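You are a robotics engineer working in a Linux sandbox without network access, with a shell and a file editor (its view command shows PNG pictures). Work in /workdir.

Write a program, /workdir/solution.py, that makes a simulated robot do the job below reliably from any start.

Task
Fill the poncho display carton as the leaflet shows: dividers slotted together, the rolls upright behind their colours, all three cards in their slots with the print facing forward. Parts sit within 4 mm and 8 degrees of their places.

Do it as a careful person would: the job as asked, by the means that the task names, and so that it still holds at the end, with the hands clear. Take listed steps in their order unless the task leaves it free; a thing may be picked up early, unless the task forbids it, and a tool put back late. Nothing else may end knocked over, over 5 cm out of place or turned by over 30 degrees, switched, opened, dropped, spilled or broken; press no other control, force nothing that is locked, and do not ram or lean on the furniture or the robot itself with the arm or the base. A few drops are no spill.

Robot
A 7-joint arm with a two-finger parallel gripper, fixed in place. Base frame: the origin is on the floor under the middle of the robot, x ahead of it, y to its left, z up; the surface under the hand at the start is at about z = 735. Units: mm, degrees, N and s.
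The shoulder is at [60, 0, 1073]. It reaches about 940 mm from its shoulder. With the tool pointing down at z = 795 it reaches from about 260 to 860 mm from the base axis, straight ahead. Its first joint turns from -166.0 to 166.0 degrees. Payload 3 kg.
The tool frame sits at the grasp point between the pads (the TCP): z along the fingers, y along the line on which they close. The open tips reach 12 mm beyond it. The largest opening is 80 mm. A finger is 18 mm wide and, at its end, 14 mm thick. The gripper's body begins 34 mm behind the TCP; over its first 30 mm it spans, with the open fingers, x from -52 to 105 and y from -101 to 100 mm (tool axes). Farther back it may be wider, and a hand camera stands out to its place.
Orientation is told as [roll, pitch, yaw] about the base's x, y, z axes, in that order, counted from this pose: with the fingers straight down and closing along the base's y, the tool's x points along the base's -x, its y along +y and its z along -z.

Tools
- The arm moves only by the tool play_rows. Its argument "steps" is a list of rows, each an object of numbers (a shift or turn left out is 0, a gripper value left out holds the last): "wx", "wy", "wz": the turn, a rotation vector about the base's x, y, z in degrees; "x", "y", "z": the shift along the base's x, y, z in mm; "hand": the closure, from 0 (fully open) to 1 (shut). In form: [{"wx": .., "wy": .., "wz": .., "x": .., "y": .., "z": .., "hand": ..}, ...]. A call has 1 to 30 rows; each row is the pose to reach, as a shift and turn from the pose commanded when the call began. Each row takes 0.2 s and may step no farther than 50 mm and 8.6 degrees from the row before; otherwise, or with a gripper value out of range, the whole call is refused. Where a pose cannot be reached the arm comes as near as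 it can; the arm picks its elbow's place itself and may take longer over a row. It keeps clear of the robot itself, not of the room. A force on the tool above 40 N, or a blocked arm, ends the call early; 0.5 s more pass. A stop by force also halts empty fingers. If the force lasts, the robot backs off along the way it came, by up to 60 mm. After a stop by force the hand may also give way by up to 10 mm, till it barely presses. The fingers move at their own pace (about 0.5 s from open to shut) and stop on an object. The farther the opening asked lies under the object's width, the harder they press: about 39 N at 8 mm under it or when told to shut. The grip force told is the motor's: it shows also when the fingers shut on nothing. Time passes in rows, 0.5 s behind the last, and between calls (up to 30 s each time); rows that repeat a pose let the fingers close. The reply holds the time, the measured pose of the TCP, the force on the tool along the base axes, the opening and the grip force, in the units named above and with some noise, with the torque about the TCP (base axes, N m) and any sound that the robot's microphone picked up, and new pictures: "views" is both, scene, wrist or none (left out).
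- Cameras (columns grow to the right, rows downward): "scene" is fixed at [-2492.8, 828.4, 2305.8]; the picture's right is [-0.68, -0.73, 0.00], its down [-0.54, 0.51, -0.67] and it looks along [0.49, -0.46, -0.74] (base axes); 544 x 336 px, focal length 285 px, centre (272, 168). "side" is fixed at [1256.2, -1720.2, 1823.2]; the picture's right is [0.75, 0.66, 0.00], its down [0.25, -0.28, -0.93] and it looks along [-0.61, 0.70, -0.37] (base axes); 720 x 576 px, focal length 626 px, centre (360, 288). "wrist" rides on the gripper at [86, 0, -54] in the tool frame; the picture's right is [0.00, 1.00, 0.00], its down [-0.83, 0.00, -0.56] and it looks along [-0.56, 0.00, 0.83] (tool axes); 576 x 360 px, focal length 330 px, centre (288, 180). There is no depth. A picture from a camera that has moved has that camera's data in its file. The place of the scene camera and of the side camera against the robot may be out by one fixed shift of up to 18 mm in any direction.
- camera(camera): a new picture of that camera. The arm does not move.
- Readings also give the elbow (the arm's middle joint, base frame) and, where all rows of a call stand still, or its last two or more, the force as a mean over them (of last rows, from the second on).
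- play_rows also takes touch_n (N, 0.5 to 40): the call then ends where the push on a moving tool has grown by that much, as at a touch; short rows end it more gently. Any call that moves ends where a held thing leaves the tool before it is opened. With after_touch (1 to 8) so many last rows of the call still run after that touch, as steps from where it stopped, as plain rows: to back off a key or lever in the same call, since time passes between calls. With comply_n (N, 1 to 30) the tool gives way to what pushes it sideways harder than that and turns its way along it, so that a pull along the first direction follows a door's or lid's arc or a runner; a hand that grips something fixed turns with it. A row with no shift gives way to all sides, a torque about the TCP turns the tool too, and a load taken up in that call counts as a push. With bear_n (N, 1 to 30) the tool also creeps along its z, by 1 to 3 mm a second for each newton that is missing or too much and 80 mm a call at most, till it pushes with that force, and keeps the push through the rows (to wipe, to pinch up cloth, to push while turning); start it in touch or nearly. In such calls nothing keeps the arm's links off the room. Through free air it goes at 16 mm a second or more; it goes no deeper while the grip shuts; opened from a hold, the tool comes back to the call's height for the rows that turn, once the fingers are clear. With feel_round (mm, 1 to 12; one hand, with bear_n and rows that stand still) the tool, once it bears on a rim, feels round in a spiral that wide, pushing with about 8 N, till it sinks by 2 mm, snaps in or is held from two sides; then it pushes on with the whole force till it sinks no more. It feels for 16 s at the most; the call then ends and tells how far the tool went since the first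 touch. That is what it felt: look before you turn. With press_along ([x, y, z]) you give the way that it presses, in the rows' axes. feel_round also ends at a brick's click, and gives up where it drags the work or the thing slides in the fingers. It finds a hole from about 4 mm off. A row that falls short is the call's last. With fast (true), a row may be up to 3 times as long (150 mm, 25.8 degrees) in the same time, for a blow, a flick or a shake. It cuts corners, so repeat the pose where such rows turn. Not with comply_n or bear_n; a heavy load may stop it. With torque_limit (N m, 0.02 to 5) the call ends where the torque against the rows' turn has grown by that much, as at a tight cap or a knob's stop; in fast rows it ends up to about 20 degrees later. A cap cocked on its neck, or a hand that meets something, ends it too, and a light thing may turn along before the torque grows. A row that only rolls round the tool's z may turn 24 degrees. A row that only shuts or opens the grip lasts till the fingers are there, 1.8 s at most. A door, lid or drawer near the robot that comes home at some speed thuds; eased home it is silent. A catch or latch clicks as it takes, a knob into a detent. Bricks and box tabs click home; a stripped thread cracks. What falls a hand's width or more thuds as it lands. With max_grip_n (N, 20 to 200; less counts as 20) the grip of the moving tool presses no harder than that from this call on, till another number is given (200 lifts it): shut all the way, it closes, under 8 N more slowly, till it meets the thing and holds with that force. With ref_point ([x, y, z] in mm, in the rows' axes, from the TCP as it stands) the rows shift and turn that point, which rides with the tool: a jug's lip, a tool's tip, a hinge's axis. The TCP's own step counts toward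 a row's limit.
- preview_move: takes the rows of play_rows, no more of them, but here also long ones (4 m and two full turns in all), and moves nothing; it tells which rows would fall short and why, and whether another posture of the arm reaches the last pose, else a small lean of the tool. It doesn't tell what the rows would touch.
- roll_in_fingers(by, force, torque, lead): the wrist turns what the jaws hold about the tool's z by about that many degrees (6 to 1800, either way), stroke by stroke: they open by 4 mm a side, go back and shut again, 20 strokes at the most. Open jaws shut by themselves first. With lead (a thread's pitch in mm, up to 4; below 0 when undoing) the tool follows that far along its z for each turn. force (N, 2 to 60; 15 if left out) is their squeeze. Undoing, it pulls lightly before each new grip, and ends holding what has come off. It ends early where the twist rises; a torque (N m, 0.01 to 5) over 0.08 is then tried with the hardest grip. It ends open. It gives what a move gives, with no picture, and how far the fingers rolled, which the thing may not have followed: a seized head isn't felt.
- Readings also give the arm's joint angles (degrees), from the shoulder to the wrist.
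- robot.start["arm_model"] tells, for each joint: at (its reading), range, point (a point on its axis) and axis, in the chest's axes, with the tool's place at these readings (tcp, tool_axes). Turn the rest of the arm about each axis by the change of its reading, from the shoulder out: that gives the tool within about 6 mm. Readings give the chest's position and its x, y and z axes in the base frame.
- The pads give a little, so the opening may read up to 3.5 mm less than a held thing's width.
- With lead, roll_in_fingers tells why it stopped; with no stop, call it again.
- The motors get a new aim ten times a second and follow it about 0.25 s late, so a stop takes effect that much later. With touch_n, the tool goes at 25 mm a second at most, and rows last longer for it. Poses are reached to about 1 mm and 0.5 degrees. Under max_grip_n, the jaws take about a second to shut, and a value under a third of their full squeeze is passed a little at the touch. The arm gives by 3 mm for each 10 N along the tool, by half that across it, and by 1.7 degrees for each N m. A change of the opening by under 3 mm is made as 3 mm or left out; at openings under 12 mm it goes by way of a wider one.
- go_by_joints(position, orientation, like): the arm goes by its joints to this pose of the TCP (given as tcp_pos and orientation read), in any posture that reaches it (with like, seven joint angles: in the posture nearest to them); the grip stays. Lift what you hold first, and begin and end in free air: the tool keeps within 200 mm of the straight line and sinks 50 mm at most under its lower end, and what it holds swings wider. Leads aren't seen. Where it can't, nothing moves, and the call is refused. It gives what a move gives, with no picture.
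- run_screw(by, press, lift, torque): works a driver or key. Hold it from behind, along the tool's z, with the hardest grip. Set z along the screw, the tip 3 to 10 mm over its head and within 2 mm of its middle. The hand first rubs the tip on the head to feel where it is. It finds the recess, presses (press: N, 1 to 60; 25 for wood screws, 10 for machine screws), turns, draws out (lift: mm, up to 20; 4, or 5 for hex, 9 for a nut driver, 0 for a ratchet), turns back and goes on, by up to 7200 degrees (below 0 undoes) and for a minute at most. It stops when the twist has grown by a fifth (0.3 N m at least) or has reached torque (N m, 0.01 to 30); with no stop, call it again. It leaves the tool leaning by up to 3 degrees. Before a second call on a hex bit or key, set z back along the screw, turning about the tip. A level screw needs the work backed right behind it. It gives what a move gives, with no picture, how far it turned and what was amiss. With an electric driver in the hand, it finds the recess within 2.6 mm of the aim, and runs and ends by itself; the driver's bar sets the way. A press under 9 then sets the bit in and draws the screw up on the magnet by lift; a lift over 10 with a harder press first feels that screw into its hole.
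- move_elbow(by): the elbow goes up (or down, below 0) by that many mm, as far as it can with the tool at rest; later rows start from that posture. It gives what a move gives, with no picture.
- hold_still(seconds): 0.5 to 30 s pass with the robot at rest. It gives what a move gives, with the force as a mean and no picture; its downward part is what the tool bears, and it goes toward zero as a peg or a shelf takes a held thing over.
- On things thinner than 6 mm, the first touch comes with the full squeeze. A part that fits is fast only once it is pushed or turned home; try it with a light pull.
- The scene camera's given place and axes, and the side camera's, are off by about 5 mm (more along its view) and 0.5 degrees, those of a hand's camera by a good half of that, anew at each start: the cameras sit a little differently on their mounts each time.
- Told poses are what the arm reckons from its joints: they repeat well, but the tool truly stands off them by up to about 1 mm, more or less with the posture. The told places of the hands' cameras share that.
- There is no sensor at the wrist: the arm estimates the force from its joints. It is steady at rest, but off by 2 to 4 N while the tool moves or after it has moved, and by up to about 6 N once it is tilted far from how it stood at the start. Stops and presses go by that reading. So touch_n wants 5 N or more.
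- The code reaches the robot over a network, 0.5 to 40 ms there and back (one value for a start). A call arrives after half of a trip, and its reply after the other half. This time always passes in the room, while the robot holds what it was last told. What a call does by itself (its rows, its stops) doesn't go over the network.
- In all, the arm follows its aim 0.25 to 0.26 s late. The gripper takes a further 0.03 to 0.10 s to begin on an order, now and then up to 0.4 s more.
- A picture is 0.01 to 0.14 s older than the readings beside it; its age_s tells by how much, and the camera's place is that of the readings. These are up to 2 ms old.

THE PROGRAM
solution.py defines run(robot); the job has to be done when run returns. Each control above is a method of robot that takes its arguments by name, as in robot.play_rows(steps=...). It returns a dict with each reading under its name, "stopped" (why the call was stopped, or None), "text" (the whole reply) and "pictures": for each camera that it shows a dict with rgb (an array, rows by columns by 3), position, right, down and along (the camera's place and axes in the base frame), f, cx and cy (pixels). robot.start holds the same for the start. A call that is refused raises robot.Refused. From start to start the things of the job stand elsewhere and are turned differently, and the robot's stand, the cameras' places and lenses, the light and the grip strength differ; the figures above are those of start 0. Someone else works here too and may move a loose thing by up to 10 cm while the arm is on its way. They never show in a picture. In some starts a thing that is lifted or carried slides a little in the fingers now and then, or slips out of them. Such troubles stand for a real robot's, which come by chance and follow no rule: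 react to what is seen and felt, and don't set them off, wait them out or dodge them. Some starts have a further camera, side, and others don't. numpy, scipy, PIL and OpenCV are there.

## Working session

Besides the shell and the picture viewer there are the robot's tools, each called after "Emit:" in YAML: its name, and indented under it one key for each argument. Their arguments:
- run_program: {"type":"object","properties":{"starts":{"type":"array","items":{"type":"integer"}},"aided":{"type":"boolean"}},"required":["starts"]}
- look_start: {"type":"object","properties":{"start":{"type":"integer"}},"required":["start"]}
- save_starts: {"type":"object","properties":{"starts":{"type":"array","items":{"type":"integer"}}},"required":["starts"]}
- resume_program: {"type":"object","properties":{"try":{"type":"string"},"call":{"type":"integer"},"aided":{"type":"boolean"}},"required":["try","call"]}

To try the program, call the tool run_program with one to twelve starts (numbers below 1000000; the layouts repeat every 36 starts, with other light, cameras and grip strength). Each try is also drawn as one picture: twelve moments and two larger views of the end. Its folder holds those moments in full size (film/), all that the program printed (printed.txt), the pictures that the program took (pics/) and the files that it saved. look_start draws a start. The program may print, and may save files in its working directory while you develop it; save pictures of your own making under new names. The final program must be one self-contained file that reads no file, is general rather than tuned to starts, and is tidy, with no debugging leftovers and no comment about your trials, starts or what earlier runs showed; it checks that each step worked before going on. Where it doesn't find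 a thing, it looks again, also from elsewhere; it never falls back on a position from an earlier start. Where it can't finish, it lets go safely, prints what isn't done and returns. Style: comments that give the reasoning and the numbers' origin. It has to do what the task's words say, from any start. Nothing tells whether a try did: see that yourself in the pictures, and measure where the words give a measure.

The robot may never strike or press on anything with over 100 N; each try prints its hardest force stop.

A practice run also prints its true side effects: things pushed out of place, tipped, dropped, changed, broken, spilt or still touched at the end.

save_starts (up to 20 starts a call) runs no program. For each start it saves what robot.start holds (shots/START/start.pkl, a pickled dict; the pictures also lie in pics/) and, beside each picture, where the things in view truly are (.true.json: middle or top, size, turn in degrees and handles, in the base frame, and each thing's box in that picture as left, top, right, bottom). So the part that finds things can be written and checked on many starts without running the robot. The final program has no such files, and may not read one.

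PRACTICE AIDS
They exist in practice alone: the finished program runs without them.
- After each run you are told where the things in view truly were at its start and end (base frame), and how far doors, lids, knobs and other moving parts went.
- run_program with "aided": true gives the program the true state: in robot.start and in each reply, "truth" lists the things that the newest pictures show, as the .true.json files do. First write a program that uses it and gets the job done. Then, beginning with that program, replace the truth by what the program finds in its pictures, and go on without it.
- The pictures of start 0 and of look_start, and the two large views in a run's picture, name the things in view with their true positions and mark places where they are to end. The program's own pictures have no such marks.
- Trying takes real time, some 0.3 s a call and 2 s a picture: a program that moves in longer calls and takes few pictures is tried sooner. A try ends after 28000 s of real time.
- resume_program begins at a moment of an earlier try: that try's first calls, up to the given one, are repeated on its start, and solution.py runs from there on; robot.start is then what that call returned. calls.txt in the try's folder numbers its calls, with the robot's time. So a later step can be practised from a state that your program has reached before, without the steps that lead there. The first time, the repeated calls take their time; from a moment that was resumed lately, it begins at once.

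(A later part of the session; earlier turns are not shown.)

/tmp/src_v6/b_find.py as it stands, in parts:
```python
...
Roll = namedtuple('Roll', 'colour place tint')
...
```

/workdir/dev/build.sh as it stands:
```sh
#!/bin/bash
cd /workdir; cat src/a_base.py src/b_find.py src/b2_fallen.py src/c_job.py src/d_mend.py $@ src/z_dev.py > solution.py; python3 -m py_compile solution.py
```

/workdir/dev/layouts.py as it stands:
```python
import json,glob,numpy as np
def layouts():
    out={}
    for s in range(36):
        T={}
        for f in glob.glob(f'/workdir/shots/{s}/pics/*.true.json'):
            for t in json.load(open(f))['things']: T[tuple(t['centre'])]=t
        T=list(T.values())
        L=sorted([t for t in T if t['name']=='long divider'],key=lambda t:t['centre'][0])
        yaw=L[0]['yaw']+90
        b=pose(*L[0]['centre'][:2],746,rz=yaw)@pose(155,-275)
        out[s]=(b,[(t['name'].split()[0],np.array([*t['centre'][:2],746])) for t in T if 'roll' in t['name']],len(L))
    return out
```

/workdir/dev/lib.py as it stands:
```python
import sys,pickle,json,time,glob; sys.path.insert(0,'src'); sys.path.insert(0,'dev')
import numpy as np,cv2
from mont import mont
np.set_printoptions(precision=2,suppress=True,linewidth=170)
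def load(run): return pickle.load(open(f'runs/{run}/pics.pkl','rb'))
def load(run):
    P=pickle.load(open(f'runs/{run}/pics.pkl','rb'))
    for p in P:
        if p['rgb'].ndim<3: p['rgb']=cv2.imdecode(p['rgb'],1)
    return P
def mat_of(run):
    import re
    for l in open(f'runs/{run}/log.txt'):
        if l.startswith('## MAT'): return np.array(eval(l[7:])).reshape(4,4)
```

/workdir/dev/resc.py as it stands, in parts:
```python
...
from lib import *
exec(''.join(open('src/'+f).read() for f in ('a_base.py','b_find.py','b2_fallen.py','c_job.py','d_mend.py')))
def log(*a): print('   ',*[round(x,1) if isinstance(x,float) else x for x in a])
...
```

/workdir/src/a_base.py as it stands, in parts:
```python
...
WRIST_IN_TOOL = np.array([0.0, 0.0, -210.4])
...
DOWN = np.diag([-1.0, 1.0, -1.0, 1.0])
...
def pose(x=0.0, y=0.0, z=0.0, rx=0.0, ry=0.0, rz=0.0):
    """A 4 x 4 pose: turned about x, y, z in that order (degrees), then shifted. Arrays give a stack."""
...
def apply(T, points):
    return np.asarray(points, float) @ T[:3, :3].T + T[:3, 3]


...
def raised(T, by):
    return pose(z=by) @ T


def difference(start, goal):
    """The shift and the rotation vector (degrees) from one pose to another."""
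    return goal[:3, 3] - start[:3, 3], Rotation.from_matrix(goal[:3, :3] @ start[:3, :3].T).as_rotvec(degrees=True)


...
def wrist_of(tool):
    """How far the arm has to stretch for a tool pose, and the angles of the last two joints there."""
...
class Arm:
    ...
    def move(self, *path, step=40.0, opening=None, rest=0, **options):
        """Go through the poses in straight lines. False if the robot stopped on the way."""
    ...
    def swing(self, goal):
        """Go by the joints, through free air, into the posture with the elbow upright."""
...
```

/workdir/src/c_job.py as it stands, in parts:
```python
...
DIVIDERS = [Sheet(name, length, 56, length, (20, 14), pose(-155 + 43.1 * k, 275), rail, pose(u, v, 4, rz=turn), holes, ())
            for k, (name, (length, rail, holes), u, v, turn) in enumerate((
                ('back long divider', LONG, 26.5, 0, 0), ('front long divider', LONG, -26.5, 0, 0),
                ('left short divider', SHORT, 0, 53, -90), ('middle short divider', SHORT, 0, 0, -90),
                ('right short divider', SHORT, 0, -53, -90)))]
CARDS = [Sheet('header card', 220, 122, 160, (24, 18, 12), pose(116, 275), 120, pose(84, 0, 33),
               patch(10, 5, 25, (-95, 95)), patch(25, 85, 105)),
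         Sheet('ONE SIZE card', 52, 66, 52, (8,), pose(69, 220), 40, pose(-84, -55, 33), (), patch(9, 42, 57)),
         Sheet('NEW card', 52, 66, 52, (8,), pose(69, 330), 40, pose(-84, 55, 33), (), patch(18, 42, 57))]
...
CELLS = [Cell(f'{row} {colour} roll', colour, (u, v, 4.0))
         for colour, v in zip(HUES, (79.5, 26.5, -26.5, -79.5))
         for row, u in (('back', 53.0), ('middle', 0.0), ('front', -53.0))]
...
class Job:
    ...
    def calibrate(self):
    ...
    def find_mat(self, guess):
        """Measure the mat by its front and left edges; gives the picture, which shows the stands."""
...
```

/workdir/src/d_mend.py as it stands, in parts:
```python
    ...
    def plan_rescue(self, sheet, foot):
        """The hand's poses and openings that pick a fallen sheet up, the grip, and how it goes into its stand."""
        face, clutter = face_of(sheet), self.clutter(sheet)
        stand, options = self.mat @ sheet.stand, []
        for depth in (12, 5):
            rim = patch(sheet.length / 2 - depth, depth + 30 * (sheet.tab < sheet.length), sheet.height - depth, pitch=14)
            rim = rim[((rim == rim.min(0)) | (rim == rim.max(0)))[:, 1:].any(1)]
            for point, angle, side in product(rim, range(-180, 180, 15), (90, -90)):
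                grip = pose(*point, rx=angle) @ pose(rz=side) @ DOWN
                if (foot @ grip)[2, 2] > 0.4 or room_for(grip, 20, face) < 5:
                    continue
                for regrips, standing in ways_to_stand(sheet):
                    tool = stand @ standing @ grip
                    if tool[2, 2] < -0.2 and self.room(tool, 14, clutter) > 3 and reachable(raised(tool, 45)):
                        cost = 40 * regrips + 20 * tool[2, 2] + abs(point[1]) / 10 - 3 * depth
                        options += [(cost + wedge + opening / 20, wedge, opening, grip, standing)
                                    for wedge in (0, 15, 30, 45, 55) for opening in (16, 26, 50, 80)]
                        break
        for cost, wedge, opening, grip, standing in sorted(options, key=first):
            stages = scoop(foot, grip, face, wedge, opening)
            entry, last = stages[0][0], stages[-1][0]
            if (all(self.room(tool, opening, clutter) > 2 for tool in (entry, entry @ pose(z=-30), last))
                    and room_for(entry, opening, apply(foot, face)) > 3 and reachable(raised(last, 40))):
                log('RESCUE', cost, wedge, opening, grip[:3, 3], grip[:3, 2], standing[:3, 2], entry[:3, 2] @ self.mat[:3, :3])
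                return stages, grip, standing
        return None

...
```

```bash
cd /workdir; awk '/^110 t=/,/^165 t=/' runs/021_start134/log.txt | cut -c1-230; grep -n 'rack' runs/021_start134/log.txt; ls runs/021_start134; grep -n "F31\|FOUND" runs/021_start134/log.txt | head -4
```

```text
110 t=232.5 fit_sheets/restand/find_fallen_sheet/views_round/look  p=[ 37.89 205.2  280.8 ] F=[0.1, -2.2, -0.3] w=79.8 g=0.0 q3=4.0 PIC 36
## FOUND [-90.76 206.13  25.05] [-0.11 -0.99  0.  ] [-0.95  0.11  0.28] 0.65
## WAYS [0.72 0.72 0.24 0.24]
## OFF [ 13.23 -68.1   -1.8 ] -0.95 0.96
## RESCUE -37.39 15 16 [ 0.   28.14 44.  ] [ 0.  0. -1.] [0. 0. 1.] [-0.03 -0.   -1.  ]
111 t=263.6 fit_sheets/restand/pick_up/set_jaws {'max_grip_n': 200} p=[ 37.89 205.2  280.8 ] F=[0.1, -2.5, -0.4] w=15.6 g=0.0 q3=4.0
112 t=266.6 fit_sheets/restand/pick_up/go/swing  p=[-86.48 177.28 260.2 ] F=[2.0, -0.8, -2.0] w=15.6 g=0.0 q3=4.9
113 t=273.2 fit_sheets/restand/pick_up/go {'touch_n': 15} p=[-86.84 176.93 110.1 ] F=[0.5, -0.2, 1.2] w=15.6 g=0.0 q3=2.2
114 t=274.9 fit_sheets/restand/pick_up {'touch_n': 10} p=[-86.27 176.93  79.8 ] F=[1.1, -0.7, 0.3] w=15.6 g=0.0 q3=2.4
115 t=275.9 fit_sheets/restand/pick_up/look  p=[-86.34 176.86  79.9 ] F=[0.9, -0.6, 0.2] w=15.6 g=0.0 q3=2.4 PIC 37
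116 t=278.4 fit_sheets/restand/pick_up {'touch_n': 8} p=[-87.05 176.86  40.  ] F=[0.8, -1.2, 0.4] w=15.6 g=0.0 q3=2.4
## ENTRY [ 0.28  0.37 -0.09]
117 t=279.3 fit_sheets/restand/pick_up/look  p=[-87.05 176.86  40.3 ] F=[0.7, -1.2, 0.5] w=15.6 g=0.1 q3=2.4 PIC 38
118 t=280.1 fit_sheets/restand/pick_up  p=[-88.68 177.49  40.2 ] F=[1.4, -0.9, 0.2] w=15.6 g=0.1 q3=2.4
119 t=280.8 fit_sheets/restand/pick_up  p=[-90.51 176.64  41.5 ] F=[0.2, -0.8, -0.7] w=15.6 g=0.0 q3=2.4
120 t=281.5 fit_sheets/restand/pick_up  p=[-92.   176.99  41.1 ] F=[1.0, 0.0, -1.1] w=15.6 g=0.0 q3=2.4
121 t=282.2 fit_sheets/restand/pick_up  p=[-93.49 177.9   41.2 ] F=[1.1, 0.7, -1.3] w=15.6 g=0.1 q3=2.5
122 t=283.0 fit_sheets/restand/pick_up  p=[-95.04 176.91  42.2 ] F=[-0.3, 1.0, -1.0] w=12.5 g=0.0 q3=2.5
123 t=283.7 fit_sheets/restand/pick_up  p=[-96.6  177.47  42.2 ] F=[0.0, 1.6, -0.6] w=12.5 g=0.0 q3=2.5
124 t=284.4 fit_sheets/restand/pick_up  p=[-98.72 178.03  42.  ] F=[0.4, 1.3, -0.3] w=12.5 g=0.0 q3=2.6
125 t=285.2 fit_sheets/restand/pick_up  p=[-99.57 178.31  42.2 ] F=[1.2, 0.8, -0.7] w=12.5 g=0.0 q3=2.6
126 t=286.1 fit_sheets/restand/pick_up/look  p=[-99.5  178.38  42.2 ] F=[1.1, 0.8, -0.8] w=12.5 g=0.0 q3=2.6 PIC 39
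127 t=287.0 fit_sheets/restand/pick_up/grasp/set_jaws {'max_grip_n': 40} p=[-99.85 177.88  42.  ] F=[0.7, 1.2, -0.8] w=3.1 g=35.7 q3=2.6
128 t=288.8 fit_sheets/restand  p=[-100.49  177.81   82.4 ] F=[0.2, 0.1, -2.4] w=3.1 g=36.0 q3=3.6
129 t=289.7 fit_sheets/restand/look  p=[-100.42  177.88   82.2 ] F=[0.2, 0.2, -2.3] w=3.1 g=36.4 q3=3.6 PIC 40
130 t=291.2 fit_sheets/restand/put_in_stand/level_on_mat/go  p=[-100.42  178.02  230.6 ] F=[1.3, -1.1, -2.2] w=3.1 g=36.1 q3=5.8
131 t=293.4 fit_sheets/restand/put_in_stand/level_on_mat/go/swing  p=[-142.84  -28.43  229.7 ] F=[0.5, -0.2, 0.4] w=3.1 g=35.8 q3=-7.9
132 t=299.5 fit_sheets/restand/put_in_stand/level_on_mat/go {'touch_n': 15} p=[-143.26  -28.57   88.9 ] F=[1.8, -0.1, -0.4] w=3.1 g=35.9 q3=-7.9
133 t=303.9 fit_sheets/restand/put_in_stand/level_on_mat {'touch_n': 12} p=[-143.34  -27.93   41.9 ] F=[1.9, -1.8, 0.2] w=3.1 g=36.7 q3=-5.2 STOP: stopped in row 19 touch
## levelled -2.10
134 t=305.6 fit_sheets/restand/put_in_stand/go  p=[-143.55  -28.29  229.9 ] F=[-0.2, 1.2, -2.8] w=3.1 g=36.1 q3=-7.3
135 t=307.8 fit_sheets/restand/put_in_stand/go/swing  p=[-110.64  244.75  230.1 ] F=[-0.7, -0.3, -0.7] w=3.1 g=36.0 q3=5.1
136 t=315.2 fit_sheets/restand/put_in_stand/go {'touch_n': 15} p=[-111.14  245.81   77.4 ] F=[2.3, -1.1, -0.5] w=3.1 g=36.6 q3=2.5
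137 t=316.3 fit_sheets/restand/put_in_stand  p=[-110.71  246.09   59.7 ] F=[1.4, -0.3, -2.0] w=3.1 g=35.6 q3=2.5
138 t=317.7 fit_sheets/restand/put_in_stand {'touch_n': 7} p=[-110.64  246.16   54.3 ] F=[1.4, -1.4, -2.7] w=3.1 g=36.2 q3=2.5 STOP: stopped in row 4: touch
## STAND 0.00 12.40
139 t=318.4 fit_sheets/restand/put_in_stand  p=[-112.2   246.44   59.5 ] F=[2.0, 0.0, -3.6] w=3.1 g=35.8 q3=2.7
140 t=319.8 fit_sheets/restand/put_in_stand {'touch_n': 7} p=[-111.71  246.23   53.8 ] F=[0.6, -0.5, -0.7] w=3.1 g=36.1 q3=2.7 STOP: stopped in row 4: touch
## STAND -1.00 11.90
141 t=320.6 fit_sheets/restand/put_in_stand  p=[-110.57  245.95   60.6 ] F=[1.0, -0.6, -2.0] w=3.1 g=35.7 q3=2.8
142 t=322.0 fit_sheets/restand/put_in_stand {'touch_n': 7} p=[-110.5  246.3   54. ] F=[-0.5, -1.0, -0.9] w=3.1 g=36.0 q3=2.8 STOP: stopped in row 4: touch
## STAND 1.00 12.10
143 t=322.7 fit_sheets/restand/put_in_stand  p=[-113.47  245.87   59.2 ] F=[-0.3, -0.5, -2.7] w=3.1 g=35.7 q3=3.0
144 t=324.1 fit_sheets/restand/put_in_stand {'touch_n': 7} p=[-113.33  245.87   53.9 ] F=[0.6, -1.3, -0.5] w=3.1 g=36.0 q3=3.0 STOP: stopped in row 4: touch
## STAND -2.00 12.00
145 t=324.8 fit_sheets/restand/put_in_stand  p=[-109.37  246.02   59.5 ] F=[0.8, -0.9, -1.6] w=3.1 g=36.1 q3=3.1
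146 t=326.3 fit_sheets/restand/put_in_stand {'touch_n': 7} p=[-109.02  246.52   53.7 ] F=[0.3, -1.2, 3.5] w=3.1 g=36.2 q3=3.1 STOP: stopped in row 5: touch
## STAND 2.00 11.80
147 t=327.9 fit_sheets/restand/put_in_stand/level_on_mat/go  p=[-109.87  245.67  230.3 ] F=[0.6, -0.9, -2.8] w=3.1 g=36.0 q3=6.6
148 t=330.0 fit_sheets/restand/put_in_stand/level_on_mat/go/swing  p=[-142.77  -28.5   229.5 ] F=[-0.3, 0.6, -1.8] w=3.1 g=36.2 q3=-9.8
149 t=336.2 fit_sheets/restand/put_in_stand/level_on_mat/go {'touch_n': 15} p=[-143.76  -28.5    86.9 ] F=[1.6, -0.1, 0.1] w=3.1 g=35.9 q3=-9.8
150 t=340.6 fit_sheets/restand/put_in_stand/level_on_mat {'touch_n': 12} p=[-143.12  -28.43   42.  ] F=[0.4, -1.1, -1.8] w=3.1 g=35.6 q3=-7.3 STOP: stopped in row 19 touch
## levelled 0.10
151 t=342.3 fit_sheets/restand/put_in_stand/go  p=[-143.34  -28.36  230.1 ] F=[1.5, -0.1, -1.7] w=3.1 g=35.6 q3=-11.3
152 t=344.4 fit_sheets/restand/put_in_stand/go/swing  p=[-111.42  244.96  229.5 ] F=[1.7, -0.2, -0.3] w=3.1 g=36.1 q3=3.8
153 t=351.8 fit_sheets/restand/put_in_stand/go {'touch_n': 15} p=[-111.    246.09   77.1 ] F=[1.9, -2.0, 0.1] w=3.1 g=35.9 q3=2.2
154 t=353.0 fit_sheets/restand/put_in_stand  p=[-111.28  245.81   60.1 ] F=[1.3, -0.7, -0.5] w=3.1 g=35.8 q3=2.2
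155 t=354.5 fit_sheets/restand/put_in_stand {'touch_n': 7} p=[-110.79  246.3    53.8 ] F=[1.9, -2.4, 3.4] w=3.1 g=36.1 q3=2.2 STOP: stopped in row 5: touch
## STAND 0.00 11.80
156 t=355.3 fit_sheets/restand/put_in_stand  p=[-112.48  246.3    60.3 ] F=[1.0, -0.4, -1.7] w=3.1 g=35.8 q3=2.4
157 t=356.8 fit_sheets/restand/put_in_stand {'touch_n': 7} p=[-112.13  246.23   53.6 ] F=[1.5, -0.3, 0.4] w=3.1 g=35.7 q3=2.4 STOP: stopped in row 5: touch
## STAND -1.00 11.60
158 t=357.5 fit_sheets/restand/put_in_stand  p=[-110.57  246.37   59.8 ] F=[0.7, -0.8, -1.7] w=3.1 g=36.0 q3=2.6
159 t=359.0 fit_sheets/restand/put_in_stand {'touch_n': 7} p=[-110.01  246.66   53.7 ] F=[0.3, -0.8, 2.7] w=3.1 g=36.0 q3=2.6 STOP: stopped in row 5: touch
## STAND 1.00 11.70
160 t=359.7 fit_sheets/restand/put_in_stand  p=[-113.26  246.22   60.  ] F=[1.0, -0.2, -1.9] w=3.1 g=36.4 q3=2.8
161 t=361.2 fit_sheets/restand/put_in_stand {'touch_n': 7} p=[-113.19  246.3    53.5 ] F=[0.5, -1.0, -0.3] w=3.1 g=35.9 q3=2.9 STOP: stopped in row 5: touch
## STAND -2.00 11.50
162 t=361.9 fit_sheets/restand/put_in_stand  p=[-109.8   246.02   60.  ] F=[0.2, -3.1, -3.1] w=3.1 g=35.8 q3=3.0
163 t=363.4 fit_sheets/restand/put_in_stand {'touch_n': 7} p=[-108.81  246.17   53.6 ] F=[2.2, -2.0, -0.5] w=3.1 g=36.3 q3=3.0 STOP: stopped in row 5: touch
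## STAND 2.00 11.60
164 t=365.0 fit_sheets/restand/put_in_stand/level_on_mat/go  p=[-109.65  246.31  230.6 ] F=[1.7, -0.4, -1.0] w=3.1 g=35.7 q3=6.6
165 t=367.1 fit_sheets/restand/put_in_stand/level_on_mat/go/swing  p=[-143.26  -28.29  229.8 ] F=[0.5, -0.5, -0.7] w=3.1 g=36.2 q3=-9.8
25:## rack [ 1.02 -0.21  0.  ] 19
48:## track 20 [ 0.15 -0.02] -0.01
66:## track 20 [-0.52  0.29] -0.19
111:## track 24 [-0.24 -0.12] 0.04
114:## rack [-0.35 -0.23  0.  ] 19
251:## track 18 [0.05 0.21] 0.03
280:## track 24 [-0.08 -0.86] -0.04
324:## track 24 [-0.33  0.04] 0.30
327:## rack [ 0.31 -0.04  0.  ] 19
calls.txt
film
film.png
log.txt
pics
pics.pkl
printed.txt
solution.py
125:## FOUND [-90.52 206.15  25.35] [-0.11 -0.99  0.  ] [ 0.95 -0.11 -0.29] 0.63
136:## FOUND [-90.76 206.13  25.05] [-0.11 -0.99  0.  ] [-0.95  0.11  0.28] 0.65
231:## FOUND [-112.36  275.42   26.71] [-0.  1. -0.] [ 1.  0. -0.] 0.73
338:## FOUND [-55.6  276.07  11.69] [0.01 1.   0.  ] [ 0.01  0.   -1.  ] 0.84
```

```bash
cd /workdir; cat dev/m.py; python3 dev/m.py 3 0.8 021_start134:37-42
```

```text
import sys; sys.path.insert(0,'dev')
from lib import *
# usage: m.py cols scale run:i,j,a-b [run:...]
ims=[];lab=[]
for a in sys.argv[3:]:
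    run,idx=a.split(':'); P=load(run); I=[]
    for x in idx.split(','):
        I+=list(range(int(x.split('-')[0]),int(x.split('-')[1])+1)) if '-' in x[1:] else [int(x)]
    for i in I:
        if i<len(P): ims.append(P[i]['rgb']); lab.append(f"{run.split('start')[1]}/{i} {P[i]['name']}")
mont(ims,int(sys.argv[1]),'/tmp/m.png',float(sys.argv[2]),labels=lab)
```

View /tmp/m.png

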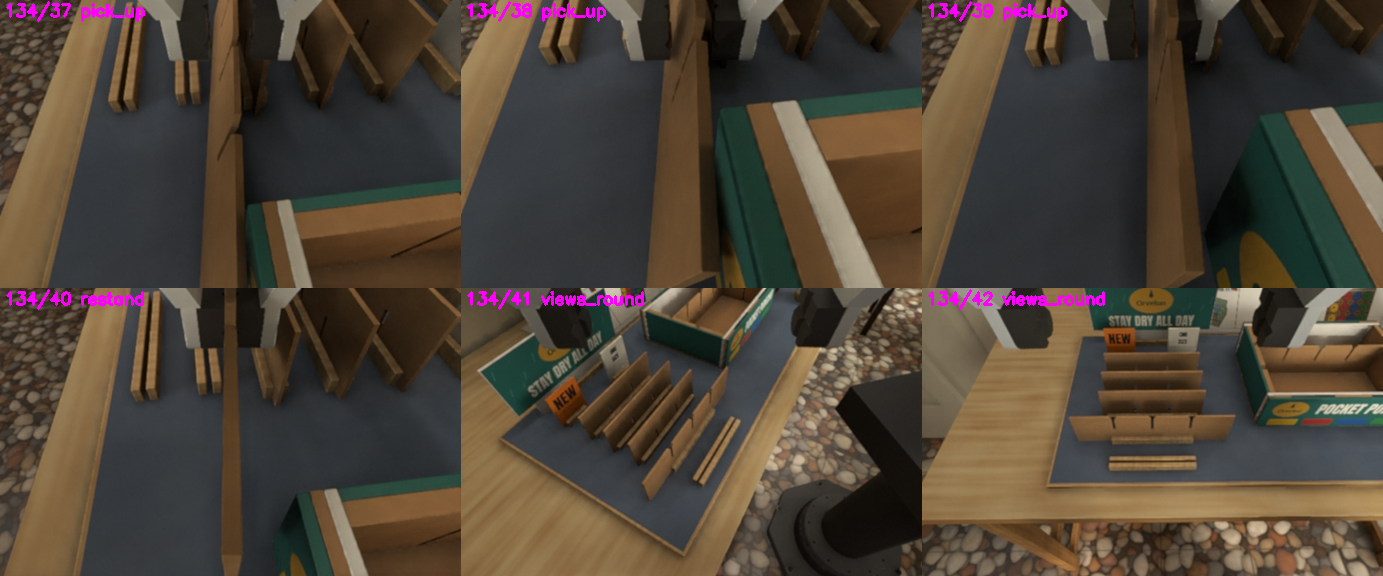

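```bash
cd /workdir; python3 - <<'E'
import pickle,glob
p=sorted(glob.glob('shots/*/start.pkl'))[0]
s=pickle.load(open(p,'rb'))
for j in s['arm_model']['joints'] if isinstance(s['arm_model'],dict) else s['arm_model']: print(j)
E
cat > dev/feas.py <<'E'
import sys,time; sys.path.insert(0,'dev')
from lib import *
src=''.join(open('src/'+f).read() for f in ('a_base.py','b_find.py','b2_fallen.py','c_job.py','d_mend.py'))
exec(src.replace('(0, 15, 30, 45, 55)','(0, 15, 30, 40)'))
last=[None]
def log(*a): last[0]=a
ALL=DIVIDERS+CARDS
def job(r,k):
    M=pose(rz=45)@pose(r,0,746)
    J=Job.__new__(Job); J.mat=J.carton=M; J.fallen=[]; J.done=[o.name for o in ALL[:k]]+([c.name for c in CELLS] if k>4 else [])
    J.rolls=[] if k>4 else [Roll('red',apply(M,(-143+82*i,v,0)),0) for i in range(4) for v in (-190,-272,-354)]
    return J
for k,u,v,z in eval(sys.argv[1]):
  for r in (567,717):
    J=job(r,k); sheet=ALL[k]; out=[]; t=time.time()
    for ang in (-90,-60,-30,0,30,60):
        foot=J.mat@pose(u,v,z,rz=ang)@pose(ry=90)@pose(z=-sheet.height/2)
        p=J.plan_rescue(sheet,foot)
        out.append(f'{ang}:-' if p is None else f'{ang}:w{last[0][2]}o{last[0][3]}g{last[0][4][1]:.0f},{last[0][4][2]:.0f}')
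    print(k,(u,v,z),r,*out,round(time.time()-t),flush=True)
E
(python3 dev/feas.py "[(3,-140,275,13.5),(3,-155,275,13.5),(3,-165,150,1.5)]" > /tmp/f1 &  python3 dev/feas.py "[(1,-135,275,13.5),(1,-160,100,1.5),(6,-170,150,1.5)]" > /tmp/f2; wait); cat /tmp/f1 /tmp/f2
```

```text
3 (-140, 275, 13.5) 567 -90:- -60:- -30:- 0:- 30:- 60:- 49
3 (-140, 275, 13.5) 717 -90:- -60:- -30:- 0:- 30:- 60:- 55
3 (-155, 275, 13.5) 567 -90:w40o26g-72,5 -60:w40o26g-72,5 -30:- 0:- 30:- 60:w40o26g72,5 41
3 (-155, 275, 13.5) 717 -90:w40o26g-72,5 -60:- -30:- 0:- 30:- 60:- 44
3 (-165, 150, 1.5) 567 -90:w30o26g-72,20 -60:w30o26g-72,5 -30:- 0:- 30:- 60:w15o16g72,5 36
3 (-165, 150, 1.5) 717 -90:w30o26g-72,20 -60:w30o26g-72,5 -30:- 0:- 30:- 60:w15o16g72,5 50
1 (-135, 275, 13.5) 567 -90:w15o16g-98,12 -60:w15o16g-106,5 -30:- 0:- 30:- 60:w15o16g106,5 42
1 (-135, 275, 13.5) 717 -90:w0o16g-106,5 -60:w15o16g-106,5 -30:- 0:- 30:- 60:w15o16g106,5 44
1 (-160, 100, 1.5) 567 -90:w0o16g-84,12 -60:w0o16g-98,12 -30:- 0:- 30:- 60:w0o16g98,12 47
1 (-160, 100, 1.5) 717 -90:w0o16g-84,12 -60:w0o16g-98,12 -30:- 0:- 30:- 60:w0o16g84,12 36
6 (-170, 150, 1.5) 567 -90:- -60:- -30:- 0:- 30:- 60:- 18
6 (-170, 150, 1.5) 717 -90:- -60:- -30:- 0:- 30:- 60:- 14Traceback (most recent call last):
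  File "<stdin>", line 4, in <module>
KeyError: 'joints'
```

```bash
cd /workdir; python3 - <<'E'
import pickle,glob
p=sorted(glob.glob('shots/*/start.pkl'))[0]
s=pickle.load(open(p,'rb'))
print(s['arm_model'])
E
cat dev/kin.py; cat dev/x_exp4.py
```

```text
{'at': [27.37, -5.06, 0.19, 133.17, 0.0, 51.87, 27.54], 'range': [[-164.0, 164.0], [-99.0, 99.0], [-164.0, 164.0], [6.0, 174.0], [-164.0, 164.0], [-33.0, 179.0], [-209.0, 119.0]], 'point': [[60.0, 0.0, 0.0], [60.0, 0.0, 0.0], [35.2, -12.8, 314.8], [108.1, 25.2, 322.0], [421.1, 188.6, 150.0], [421.1, 188.6, 150.0], [499.1, 229.3, 43.0]], 'axis': [[0.0, 0.0, 1.0], [-0.4598, 0.888, 0.0], [-0.0783, -0.0406, 0.9961], [-0.4628, 0.8865, -0.0003], [0.6976, 0.364, -0.6172], [-0.4628, 0.8865, -0.0003], [0.0004, -0.0001, -1.0]], 'slides': [False, False, False, False, False, False, False], 'tcp': [499.2, 229.3, -57.0], 'tool_axes': [[-1.0, -0.0005, -0.0004], [-0.0005, 1.0, -0.0001], [0.0004, -0.0001, -1.0]]}
import sys; sys.path.insert(0,'dev')
from base import *
class Kin:
    def __init__(s,start):
        m=start['arm_model']; s.at=np.array(m['at']); s.lim=np.array(m['range'],float)
        s.pt=np.array(m['point'])+start['chest position']; s.ax=np.array(m['axis'],float); s.ax/=np.linalg.norm(s.ax,axis=1)[:,None]
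        s.tcp=np.array(m['tcp'])+start['chest position']; s.R=np.array(m['tool_axes']).T
    def fk(s,q):
        R=np.eye(3); t=np.zeros(3); P=[];A=[]
        for a,p,d in zip(s.ax,s.pt,np.radians(q-s.at)):
            P.append(R@p+t); A.append(R@a)
            r=cv2.Rodrigues(a*d)[0]; t=t+R@(p-r@p); R=R@r
        p=R@s.tcp+t; P=np.array(P);A=np.array(A)
        return p,R@s.R,np.vstack([np.cross(A,p-P).T,200*A.T]),P
    def ik(s,p,R,q0=None,q3=0.,margin=3):
        az=np.degrees(np.arctan2(p[1],p[0]-60))
        if q0 is None:
            yaw=Oof(R)[2]; q7=(az-yaw+45+180)%360-180-45
            q0=np.array([az,20,q3,100,0,60,q7])
        q=np.array(q0,float)
        for i in range(100):
            a,Ra,J,_=s.fk(q); e=np.r_[p-a,200*cv2.Rodrigues(R@Ra.T)[0].ravel()]
            if np.abs(e).max()<.05: return q
            w=np.array([1,1,.05,1,1,1,1]); Jw=J*w
            d=np.degrees(w*(Jw.T@np.linalg.solve(Jw@Jw.T+25*np.eye(6),e))); d*=min(1,15/np.abs(d).max())
            q=np.clip(q+d,s.lim[:,0]+margin,s.lim[:,1]-margin)
        return None
if __name__=='__main__':
    d=pickle.load(open('shots/0/start.pkl','rb')); K=Kin(d)
    for p in pickle.load(open('runs/005_start0/pics.pkl','rb'))[::2]:
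        a,R,_,_=K.fk(p['q']); print(a-p['tcp'],Rot.from_matrix(R@Rof(p['ori']).T).as_rotvec(degrees=True))
    for z in (800,835,870,900,950,1000,1100):
        o=[]
        for pitch in (0,-10,-20,-30,-45,10,20,34):
            for r in range(1100,500,-5):
                q=K.ik(np.array([r+60,0,z]),Rof([0,pitch,0]))
                if q is not None and q[3]>33: break
            o.append(r)
        for roll in (0,10,20,30,45):
            for r in range(1100,500,-5):
                q=K.ik(np.array([r+60,0,z]),Rof([0,-roll,0])@Rot.from_euler('z',-90,degrees=True).as_matrix())
                if q is not None and q[3]>33: break
            o.append(r)
        print(z,o)


def views_round(self, place):
    self.arm.set_jaws(80)
    views = []
    for yaw, pitch in ((-80, 0), (0, 0), (0, 30), (90, 0), (180, 0)):
        tool = next((T for T in (self.at_travel_height(looking_at(place, heading(self.mat) + yaw + d, 380, pitch)) for d in (0, -20, 20, -40, 40)) if reachable(T)), None)
        if tool is not None:
            self.go(tool); views.append(self.arm.look())
    return views


def do(self):
    rng = np.random.default_rng(int(self.arm.robot.start['pictures']['wrist']['rgb'].sum()))
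    self.calibrate(); self.find_mat(); self.survey_rolls()
    log('MAT', list(map(float, self.mat.ravel())))
    k = rng.integers(5)
    for part in DIVIDERS[:k]:
        self.fit(part); self.done.append(part.name)
    for sheet in (DIVIDERS[k], CARDS[0], CARDS[1 + rng.integers(2)]):
        foot = self.see_sheet(sheet, self.mat @ sheet.stand, 25)
        if foot is None: continue
        grip, side = self.take_sheet(sheet, foot)
        log('DROPPING', sheet.name)
        place = drop(self, rng.uniform(0.7, 5), wrap(side + heading(sheet.seat), 45))
        self.let_go(22)
        u, v, _ = apply(inverse(self.mat), place)
        views_round(self, apply(self.mat, (np.clip(u, -80, 40), v, 20)))
Job.do = do
```

```bash
cd /workdir; cat dev/x_exp2.py dev/x_exp3.py; grep -n "sixth" /tmp/src_v5/*.py | head
```

```text
def views_round(self, place):
    self.arm.set_jaws(80)
    views = []
    for yaw, pitch in ((-80, 0), (0, 0), (0, 30), (90, 0), (180, 0)):
        tool = next((T for T in (self.at_travel_height(looking_at(place, heading(self.mat) + yaw + d, 380, pitch)) for d in (0, -20, 20, -40, 40)) if reachable(T)), None)
        if tool is not None:
            self.go(tool); views.append(self.arm.look())
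    return views


def locate(self, sheet, place, half):
    views = views_round(self, place)
    rng = np.random.default_rng(0)
    g = scatter(rng, np.r_[place[:2], self.mat[2, 3]], half, np.array([sheet.length, sheet.height]), 60000)
    G, S = climb(sheet_score(views, sheet, np.array([apply(self.mat @ o.stand, (0, 0, 28)) for o in DIVIDERS if o is not sheet])), g, rng)
    A = axes_of(G[:1])[0]
    T = pose(*G[0, :3]); T[:3, :3] = np.c_[A[2], A[0], A[1]]
    if T[2, 0] < 0: T = T @ pose(rz=180)
    if T[:3, 2] @ self.mat[:3, 0] > 0: T = T @ pose(rx=180)
    log('LOC', apply(inverse(self.mat), G[0, :3]), G[0, 3:] - [0, 0, heading(self.mat)], S[0])
    return T @ pose(z=-sheet.height / 2)


def do(self):
    arm = self.arm
    seed = int(self.arm.robot.start['pictures']['wrist']['rgb'].sum())
    self.calibrate(); self.find_mat()
    log('MAT', list(map(float, self.mat.ravel())))
    M = self.mat
    for u, v, yaw, a, opening in ((-160, 60, 0, 0, 80), (-165, 60, 0, 20, 80), (-165, 60, 0, 35, 80), (-165, 60, 0, 45, 80), (-165, 60, 0, 55, 80), (-140, 120, 90, 35, 80), (-140, 120, 90, 45, 80), (-140, 120, 90, 30, 20), (-200, 60, 0, 30, 80)):
        if yaw and seed % 2: continue
        arm.set_jaws(opening)
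        if a == 0:
            F = M @ pose(u, v); tool = lambda h: raised(F @ pose(z=12) @ DOWN, h)
        else:
            F = M @ pose(u, v, rz=yaw) @ pose(ry=-a); tool = lambda h: raised(F @ pose(x=opening / 2, z=12) @ pose(rz=90) @ DOWN, h)
        if not reachable(tool(0)): log('unreach', a); continue
        self.go(tool(60)); arm.move(tool(35)); arm.move(tool(-16), step=2, touch_n=7)
        log('GEOM', u, yaw, a, opening, (arm.tool - tool(0))[2, 3], difference(tool(0), arm.tool)[1], arm.reply['joint angles'])
        arm.move(tool(60))
    sheet = DIVIDERS[0]
    grip, side = self.take_sheet(sheet, self.see_sheet(sheet, M @ sheet.stand, 25))
    at = M @ pose(-165, 20)
    self.go(raised(at @ grip, 30)); arm.move(raised(at @ grip, -12), step=3, touch_n=9)
    arm.set_jaws(14)
    arm.move(at @ pose(z=8) @ grip, at @ pose(22, 0, 12) @ grip, at @ pose(30, 0, 40) @ grip, step=4)
    foot = locate(self, sheet, apply(M, (-135, 20, 0)), 40)
    # drag
    goal = M @ pose(-200 + sheet.height, 20, 1.5) @ pose(ry=-90)
    press = pose(1.5 + 12, 0, sheet.height / 2 - 8) @ pose(ry=90) @ DOWN
    flat = lambda T: pose(*T[:3, 3], rz=np.degrees(np.arctan2(-T[1, 2], -T[0, 2]))) @ pose(ry=-90)
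    arm.set_jaws(60)
    start, end = flat(foot) @ press, goal @ press
    self.go(raised(start, 20)); arm.move(raised(start, -6), step=3, touch_n=6)
    log('PRESS', (arm.tool - start)[2, 3])
    end[2, 3] = arm.aim[2, 3]
    arm.move(end, step=5, bear_n=5); arm.aim = arm.tool
    log('DRAGGED', difference(end, arm.tool))
    arm.look()
    arm.move(raised(arm.aim, 30), step=10)
    foot = locate(self, sheet, apply(M, (-160, 20, 0)), 40)
    foot = flat(foot); foot[2, 3] = M[2, 3] + 1.5
    psi = (55, 60, 50)[seed % 3]
    log('PSI', psi)
    def hand(phi, psi, bite, opening):
        return foot @ pose(ry=phi) @ pose(-1.5, 0, sheet.height, ry=psi - phi) @ pose(x=opening / 2, z=12 - bite) @ pose(rz=90) @ DOWN
    out = foot[:3, 2]
    back = pose(*(6 * out)) @ hand(0, psi, 3, 80)
    self.go(raised(back, 25)); arm.move(raised(back, -8), step=2, touch_n=6)
    dz = (arm.tool - back)[2, 3] + 0.4
    bite = 3 - dz / np.sin(np.radians(psi))
    log('BITE', dz, bite)
    inn = pose(*(-3 * out))
    arm.move(raised(back, dz), inn @ hand(0, psi, bite, 80), step=2); arm.look()
    arm.move(*[inn @ hand(phi, psi, bite, 80) for phi in range(5, 26, 5)], step=3); arm.look()
    arm.move(*[inn @ hand(phi, max(phi, psi), bite, 80) for phi in range(30, 66, 5)], step=3); arm.look()
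    arm.move(inn @ hand(65, 65, 28, 80), step=4); arm.look()
    for opening in range(70, 9, -10):
        arm.move(inn @ hand(65, 65, 28, opening), opening=opening)
    arm.move(inn @ hand(65, 65, 28, 3)); arm.look()
    log('GRASP', arm.grasp(3, 40)); arm.look()
    grip = inverse(inn @ foot @ pose(ry=65)) @ hand(65, 65, 28, 3)
    self.move(raised(arm.aim, 30))
    g2 = self.level_on_mat(sheet, grip)
    self.go(raised(M @ sheet.stand @ g2, 30)); arm.move(raised(M @ sheet.stand @ g2, -3), step=3, touch_n=8)
    log('STAND', (arm.tool - M @ sheet.stand @ g2)[2, 3])
    self.let_go(14)
    self.see_sheet(sheet, M @ sheet.stand, 25)
Job.do = do


def views_round(self, place):
    self.arm.set_jaws(80)
    views = []
    for yaw, pitch in ((-80, 0), (0, 0), (0, 30), (90, 0), (180, 0)):
        tool = next((T for T in (self.at_travel_height(looking_at(place, heading(self.mat) + yaw + d, 380, pitch)) for d in (0, -20, 20, -40, 40)) if reachable(T)), None)
        if tool is not None:
            self.go(tool); views.append(self.arm.look())
    return views


def locate(self, sheet, place, half):
    views = views_round(self, place)
    rng = np.random.default_rng(0)
    g = scatter(rng, np.r_[place[:2], self.mat[2, 3]], half, np.array([sheet.length, sheet.height]), 60000)
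    G, S = climb(sheet_score(views, sheet, np.array([apply(self.mat @ o.stand, (0, 0, 28)) for o in DIVIDERS if o is not sheet])), g, rng)
    A = axes_of(G[:1])[0]
    T = pose(*G[0, :3]); T[:3, :3] = np.c_[A[2], A[0], A[1]]
    if T[2, 0] < 0: T = T @ pose(rz=180)
    if T[:3, 2] @ self.mat[:3, 0] > 0: T = T @ pose(rx=180)
    log('LOC', apply(inverse(self.mat), G[0, :3]), G[0, 3:] - [0, 0, heading(self.mat)], S[0])
    return T @ pose(z=-sheet.height / 2)


def do(self):
    arm = self.arm
    self.calibrate(); self.find_mat()
    log('MAT', list(map(float, self.mat.ravel())))
    M = self.mat
    rails = heading(M) > 20
    if rails:
        for part in DIVIDERS[:2]:
            self.fit(part); self.done.append(part.name)
    sheet = DIVIDERS[2]
    grip, side = self.take_sheet(sheet, self.see_sheet(sheet, M @ sheet.stand, 25))
    at = M @ (pose(-116, 265, 12) if rails else pose(-144, 20))
    w = 1 if rails else -1
    self.go(raised(at @ grip, 30)); arm.move(raised(at @ grip, -12), step=3, touch_n=9)
    arm.set_jaws(14)
    arm.move(at @ pose(z=8) @ grip, at @ pose(22 * w, 0, 12) @ grip, at @ pose(30 * w, 0, 40) @ grip, step=4)
    place = apply(at, (28 * w, 0, 0))
    for alpha, extra in (((30, 4), (35, 3), (40, 3), (45, 2)) if rails else ((25, 3), (30, 3), (35, 2))):
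        foot = locate(self, sheet, place, 30)
        mid = foot @ pose(z=sheet.height / 2)
        place = mid[:3, 3]
        level = M[2, 3] + 12 * rails
        yaw = np.degrees(np.arctan2(-foot[1, 2], -foot[0, 2]))
        span = sheet.length
        u = apply(inverse(M), place)[0]
        off = min((-133.5 + 43.1 * k - u for k in range(4)), key=abs) if rails else -197 - u
        F = pose(place[0], place[1], level + 1.5, rz=yaw - 90) @ pose(span / 2, off) @ pose(ry=-90)
        psi = 90 - alpha
        def hand(phi, psi, bite, opening):
            return F @ pose(ry=phi) @ pose(-1.5, 0, span, ry=psi - phi) @ pose(x=opening / 2, z=12 - bite) @ pose(rz=90) @ DOWN
        out = F[:3, 2]
        sa, ca = np.sin(np.radians(alpha)), np.cos(np.radians(alpha))
        bite = (11 + rails - 14 * sa) / ca
        back = pose(*(5 * out)) @ hand(0, psi, bite, 80)
        self.go(raised(back, 25))
        arm.move(raised(back, 10)); arm.move(raised(back, -4), step=2, touch_n=6)
        dz = np.clip((arm.tool - back)[2, 3] + 0.8, 0, 1)
        log('TRY', alpha, extra, off, bite, (arm.tool - back)[2, 3], apply(inverse(M), apply(back, (50, 0, 0))), arm.reply['joint angles'])
        arm.move(raised(back, dz), raised(pose(*(-1.5 * out)) @ hand(0, psi, bite, 80), dz), step=3)
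        top = np.degrees(np.arcsin(25 / span))
        arc = [raised(pose(*(-(1.5 + extra * f) * out)) @ hand(top * f, psi + (42 - psi) * f, bite, 80), dz) for f in np.linspace(0.1, 1, 10)]
        arm.move(*arc, step=4); arm.look()
        arm.move(*arc[::-1], pose(*(10 * out)) @ arc[0], step=6)
        arm.move(raised(arm.aim, 40))
Job.do = do
```

```bash
cd /workdir; for s in 128 135 129; do echo == $s; grep -E "^## (PUSH|FOUND|PUSHED|PUSHING)|thud" runs/021_start$s/log.txt | grep -A40 -m1 -B1 "## PUSH " | head -22 | cut -c1-170; done; python3 dev/m.py 4 0.7 021_start128:68,74,76,80 021_start135:69,75,77,81 021_start129:106,112,114,118
```

```text
== 128
## FOUND [-116.49  156.71    8.12] [-0.02 -1.   -0.06] [ 0.01 -0.06  1.  ] 0.72
## PUSH 11.82 -1.50 [-87.5  285.53  26.21] [ 0.  0. -1.] [0.02 1.   0.  ] [-15.5  -47.54   0.  ]
## PUSHING False -1.54
## PUSHED [-0.22 -0.02  0.46]
## FOUND [-126.63  108.15    7.33] [-0.02 -1.   -0.05] [ 0.02  0.05 -1.  ] 0.81
## PUSH 27.77 0.00 [-83.05 133.56  26.08] [ 0.25 -0.18 -0.95] [-0.97  0.02 -0.26] [-49.99   1.05   0.  ]
## PUSHING False -2.71
## PUSHED [-0.11 -0.54  0.39]
## FOUND [-133.09  107.52    7.14] [-0.03  1.    0.05] [ 0.01  0.05 -1.  ] 0.80
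## PUSH 27.43 -1.50 [-90.75 134.99  25.41] [ 0.26 -0.17 -0.95] [-0.97 -0.03 -0.26] [-49.98  -1.32   0.  ]
## PUSHING False -3.04
## PUSHED [0.65 0.06 1.66]
## FOUND [-160.6   105.39    7.22] [-0.13  0.99  0.05] [-0.    0.05 -1.  ] 0.74
## PUSH 41.85 -6.50 [-121.41   98.68   23.4 ] [ 0.28 -0.14 -0.95] [ 0.08 -0.98  0.17] [-49.58  -6.44   0.  ]
## PUSHING False -1.83
## PUSHED [-0.07 -0.29  0.57]
280 t=760.8 fit_sheets/restand/push  p=[-176.55   91.79   57.07] F=[1.1, 0.2, -0.8] w=0.0 g=9.1 q3=-15.4 | heard: thud, thud
## FOUND [-421.35  226.82   28.45] [-0.3  -0.94  0.16] [ 0.31 -0.25 -0.92] 0.47
## FOUND [-336.53  215.95  144.3 ] [-0.25  0.75  0.61] [0.93 0.01 0.36] 0.48
## FOUND [-337.92  212.29  147.82] [-0.18  0.83  0.52] [0.98 0.1  0.18] 0.50
## FOUND [ 1.94 -7.86 57.31] [ 0.02 -1.   -0.07] [ 0.03  0.07 -1.  ] 0.46
## FOUND [ 2.9  -7.93 55.73] [ 0.01 -1.   -0.06] [ 0.01  0.06 -1.  ] 0.47
== 135
## FOUND [-74.05 207.62  13.8 ] [0.43 0.9  0.01] [-0.01 -0.01  1.  ] 0.74
## PUSH 37.24 1.50 [-12.51 284.62  26.83] [ 0.  0. -1.] [-0.43 -0.9   0.  ] [-33.78 -36.86   0.  ]
## PUSHING False -3.26
## PUSHED [-0.13  0.66 -0.16]
## FOUND [-74.14 207.5   13.35] [-0.44 -0.9  -0.01] [ 0.02 -0.02  1.  ] 0.71
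## PUSH 36.77 1.50 [-35.12 188.51  27.67] [ 0.23 -0.11 -0.97] [-0.87  0.42 -0.26] [-44.95  21.89   0.  ]
## PUSHING False -2.79
## PUSHED [-0.46  0.45  1.01]
## FOUND [-109.53  219.64   13.85] [-0.23 -0.97 -0.03] [ 0.01  0.02 -1.  ] 0.72
## PUSH 45.19 -0.50 [-63.81 208.77  25.98] [ 0.  0. -1.] [-0.97  0.23  0.  ] [-48.64  11.57   0.  ]
## PUSHING False -1.11
## PUSHED [0.03 0.13 0.09]
## FOUND [-158.82  232.14   13.42] [0.23 0.97 0.01] [-0.01 -0.01  1.  ] 0.62
## PUSH 45.14 -1.00 [-117.97  222.38   25.52] [ 0.  0. -1.] [-0.23 -0.97  0.  ] [-48.63  11.62   0.  ]
## PUSHING True -0.05
295 t=780.6 fit_sheets/restand/push {'touch_n': 7} p=[-170.1   236.63   25.17] F=[-0.4, -0.2, 0.0] w=0.0 g=34.0 q3=6.0 | heard: thud
## PUSHED [0.07 0.47 0.65]
## FOUND [-281.09  444.21   93.78] [0.28 0.76 0.59] [ 0.96 -0.17 -0.23] 0.50
## FOUND [-181.92  427.02   68.41] [-0.27  0.07  0.96] [ 0.11  0.99 -0.05] 0.43
## FOUND [-165.22  427.49   68.45] [-0.26  0.07  0.96] [ 0.14  0.99 -0.03] 0.46
## FOUND [-256.11   11.31  131.95] [0.5  0.84 0.19] [ 0.77 -0.34 -0.53] 0.48
## FOUND [-281.68    7.12  131.95] [0.36 0.85 0.39] [ 0.84 -0.11 -0.53] 0.60
== 129
## FOUND [-98.66 274.66  12.15] [ 0.   -1.    0.01] [-0.    0.01  1.  ] 0.88
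## PUSH 50.00 0.50 [-56.66 274.67  24.24] [ 0.  0. -1.] [ 0. -1.  0.] [-50.    -0.01   0.  ]
## PUSHING False -0.94
## PUSHED [28.41 -0.07  1.16]
## FOUND [-120.63  274.35   11.94] [ 0.   -1.   -0.01] [ 0.   -0.01  1.  ] 0.80
## PUSH 50.03 0.50 [-78.63 274.43  23.84] [ 0.  0. -1.] [ 0. -1.  0.] [-50.   -0.1   0. ]
## PUSHING False -0.54
## PUSHED [-0.04  0.19  0.46]
## FOUND [-180.62  274.46    3.31] [-0.  1. -0.] [-0.5   0.    0.87] 0.70
## PUSH 33.38 -4.50 [-142.3   274.55   29.19] [ 0.  0. -1.] [ 0. -1.  0.] [-33.38  -0.08   0.  ]
## PUSHING True -0.69
## PUSHED [0.28 0.14 0.31]
## FOUND [-190.78  273.61   -1.03] [ 0.   -1.   -0.02] [ 0.35  0.02 -0.94] 0.64
## PUSH 25.29 -7.00 [-170.25  369.58   19.96] [ 0.  0. -1.] [-0.  1.  0.] [-14.39 -47.88   0.  ]
## PUSHING True -0.87
458 t=1246.5 fit_sheets/restand/push {'touch_n': 7} p=[-184.14  318.17   13.1 ] F=[0.2, 0.6, -1.5] w=0.0 g=22.1 q3=-0.4 | heard: thud
## PUSHED [0.74 0.53 0.13]
## FOUND [-210.49  406.83  121.7 ] [ 0.08  0.95 -0.31] [ 0.05 -0.31 -0.95] 0.47
## FOUND [-198.2   482.02  112.38] [-0.07  0.88 -0.47] [-0.01 -0.47 -0.88] 0.43
## FOUND [-198.77  516.51   56.38] [-0.02  0.87 -0.5 ] [-0.02 -0.5  -0.87] 0.45
## FOUND [ -6.32 -32.6   51.71] [ 0.01  1.   -0.08] [-0.13 -0.07 -0.99] 0.44
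## FOUND [ 26.97 -11.37  38.03] [-0.    1.   -0.07] [0.95 0.02 0.3 ] 0.47
```

View /tmp/m.png

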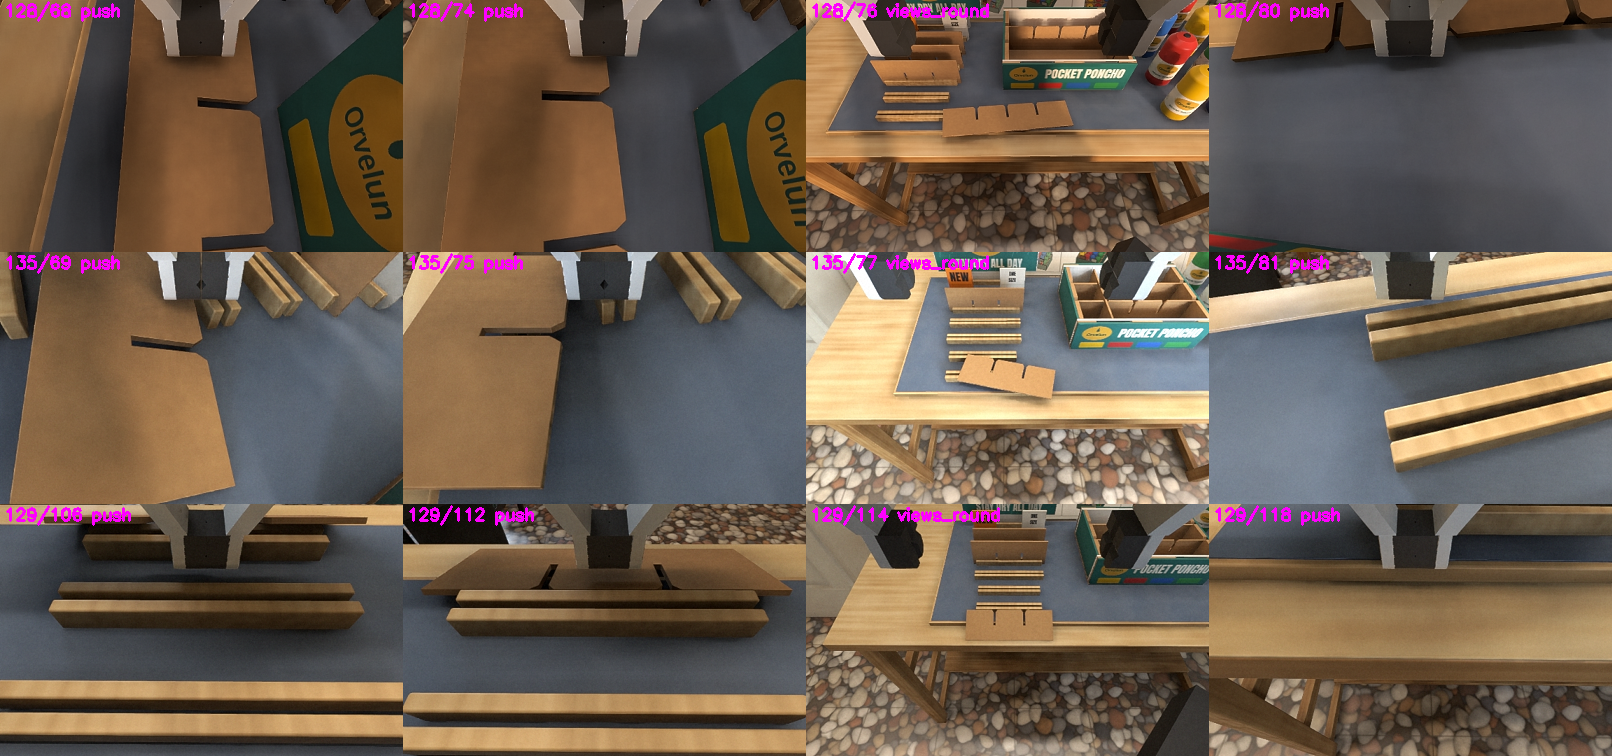

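```bash
cd /workdir; cp -r src /tmp/src_v7; cat > dev/x_reach.py <<'E'


def do(self):
    arm = self.arm
    self.calibrate(); self.find_mat(self.carton)
    for u, v, yaw, pitch in ((-230, 275, 0, 45), (-230, 275, 0, 30), (-230, 275, 0, 15), (-230, 275, 0, 0), (-230, 275, 30, 15), (-230, 275, 45, 15), (-230, 275, -30, 0),
                             (-230, 150, 0, 30), (-230, 150, 0, 10), (-230, 150, -30, 10), (-230, 50, 0, 30), (-230, 50, -30, 15), (-230, 50, 30, 30), (-230, 0, 0, 45)):
        for side in (90, -90):
            tool = self.mat @ pose(u, v, 110, rz=yaw) @ pose(ry=pitch - 90) @ pose(rz=side) @ DOWN
            w = wrist_of(tool); off = np.hypot(*apply(tool, WRIST_IN_TOOL)[:2])
            if not -203 < w[2] < 115: continue
            high = raised(tool, 120)
            try:
                arm.swing(high); ok = arm.move(tool)
                low = self.arm.robot.preview_move(steps=[dict(z=-100)])['text'][:150].replace('\n', ' ')
                d = difference(tool, arm.tool)
                log('REACH', u, v, yaw, pitch, side, np.array(w), off, np.array(wrist_of(raised(tool, -100))), ok, round(np.linalg.norm(d[0]), 1), round(np.linalg.norm(d[1]), 1), np.round(arm.reply['joint angles']), low)
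                arm.move(high)
            except Exception as e:
                log('REACH', u, v, yaw, pitch, side, 'exc', str(e)[:100])
            break
Job.do = do
E
dev/build.sh dev/x_reach.py; python3 dev/layouts.py 2>/dev/null | head -40
```

```text
(no output)
```

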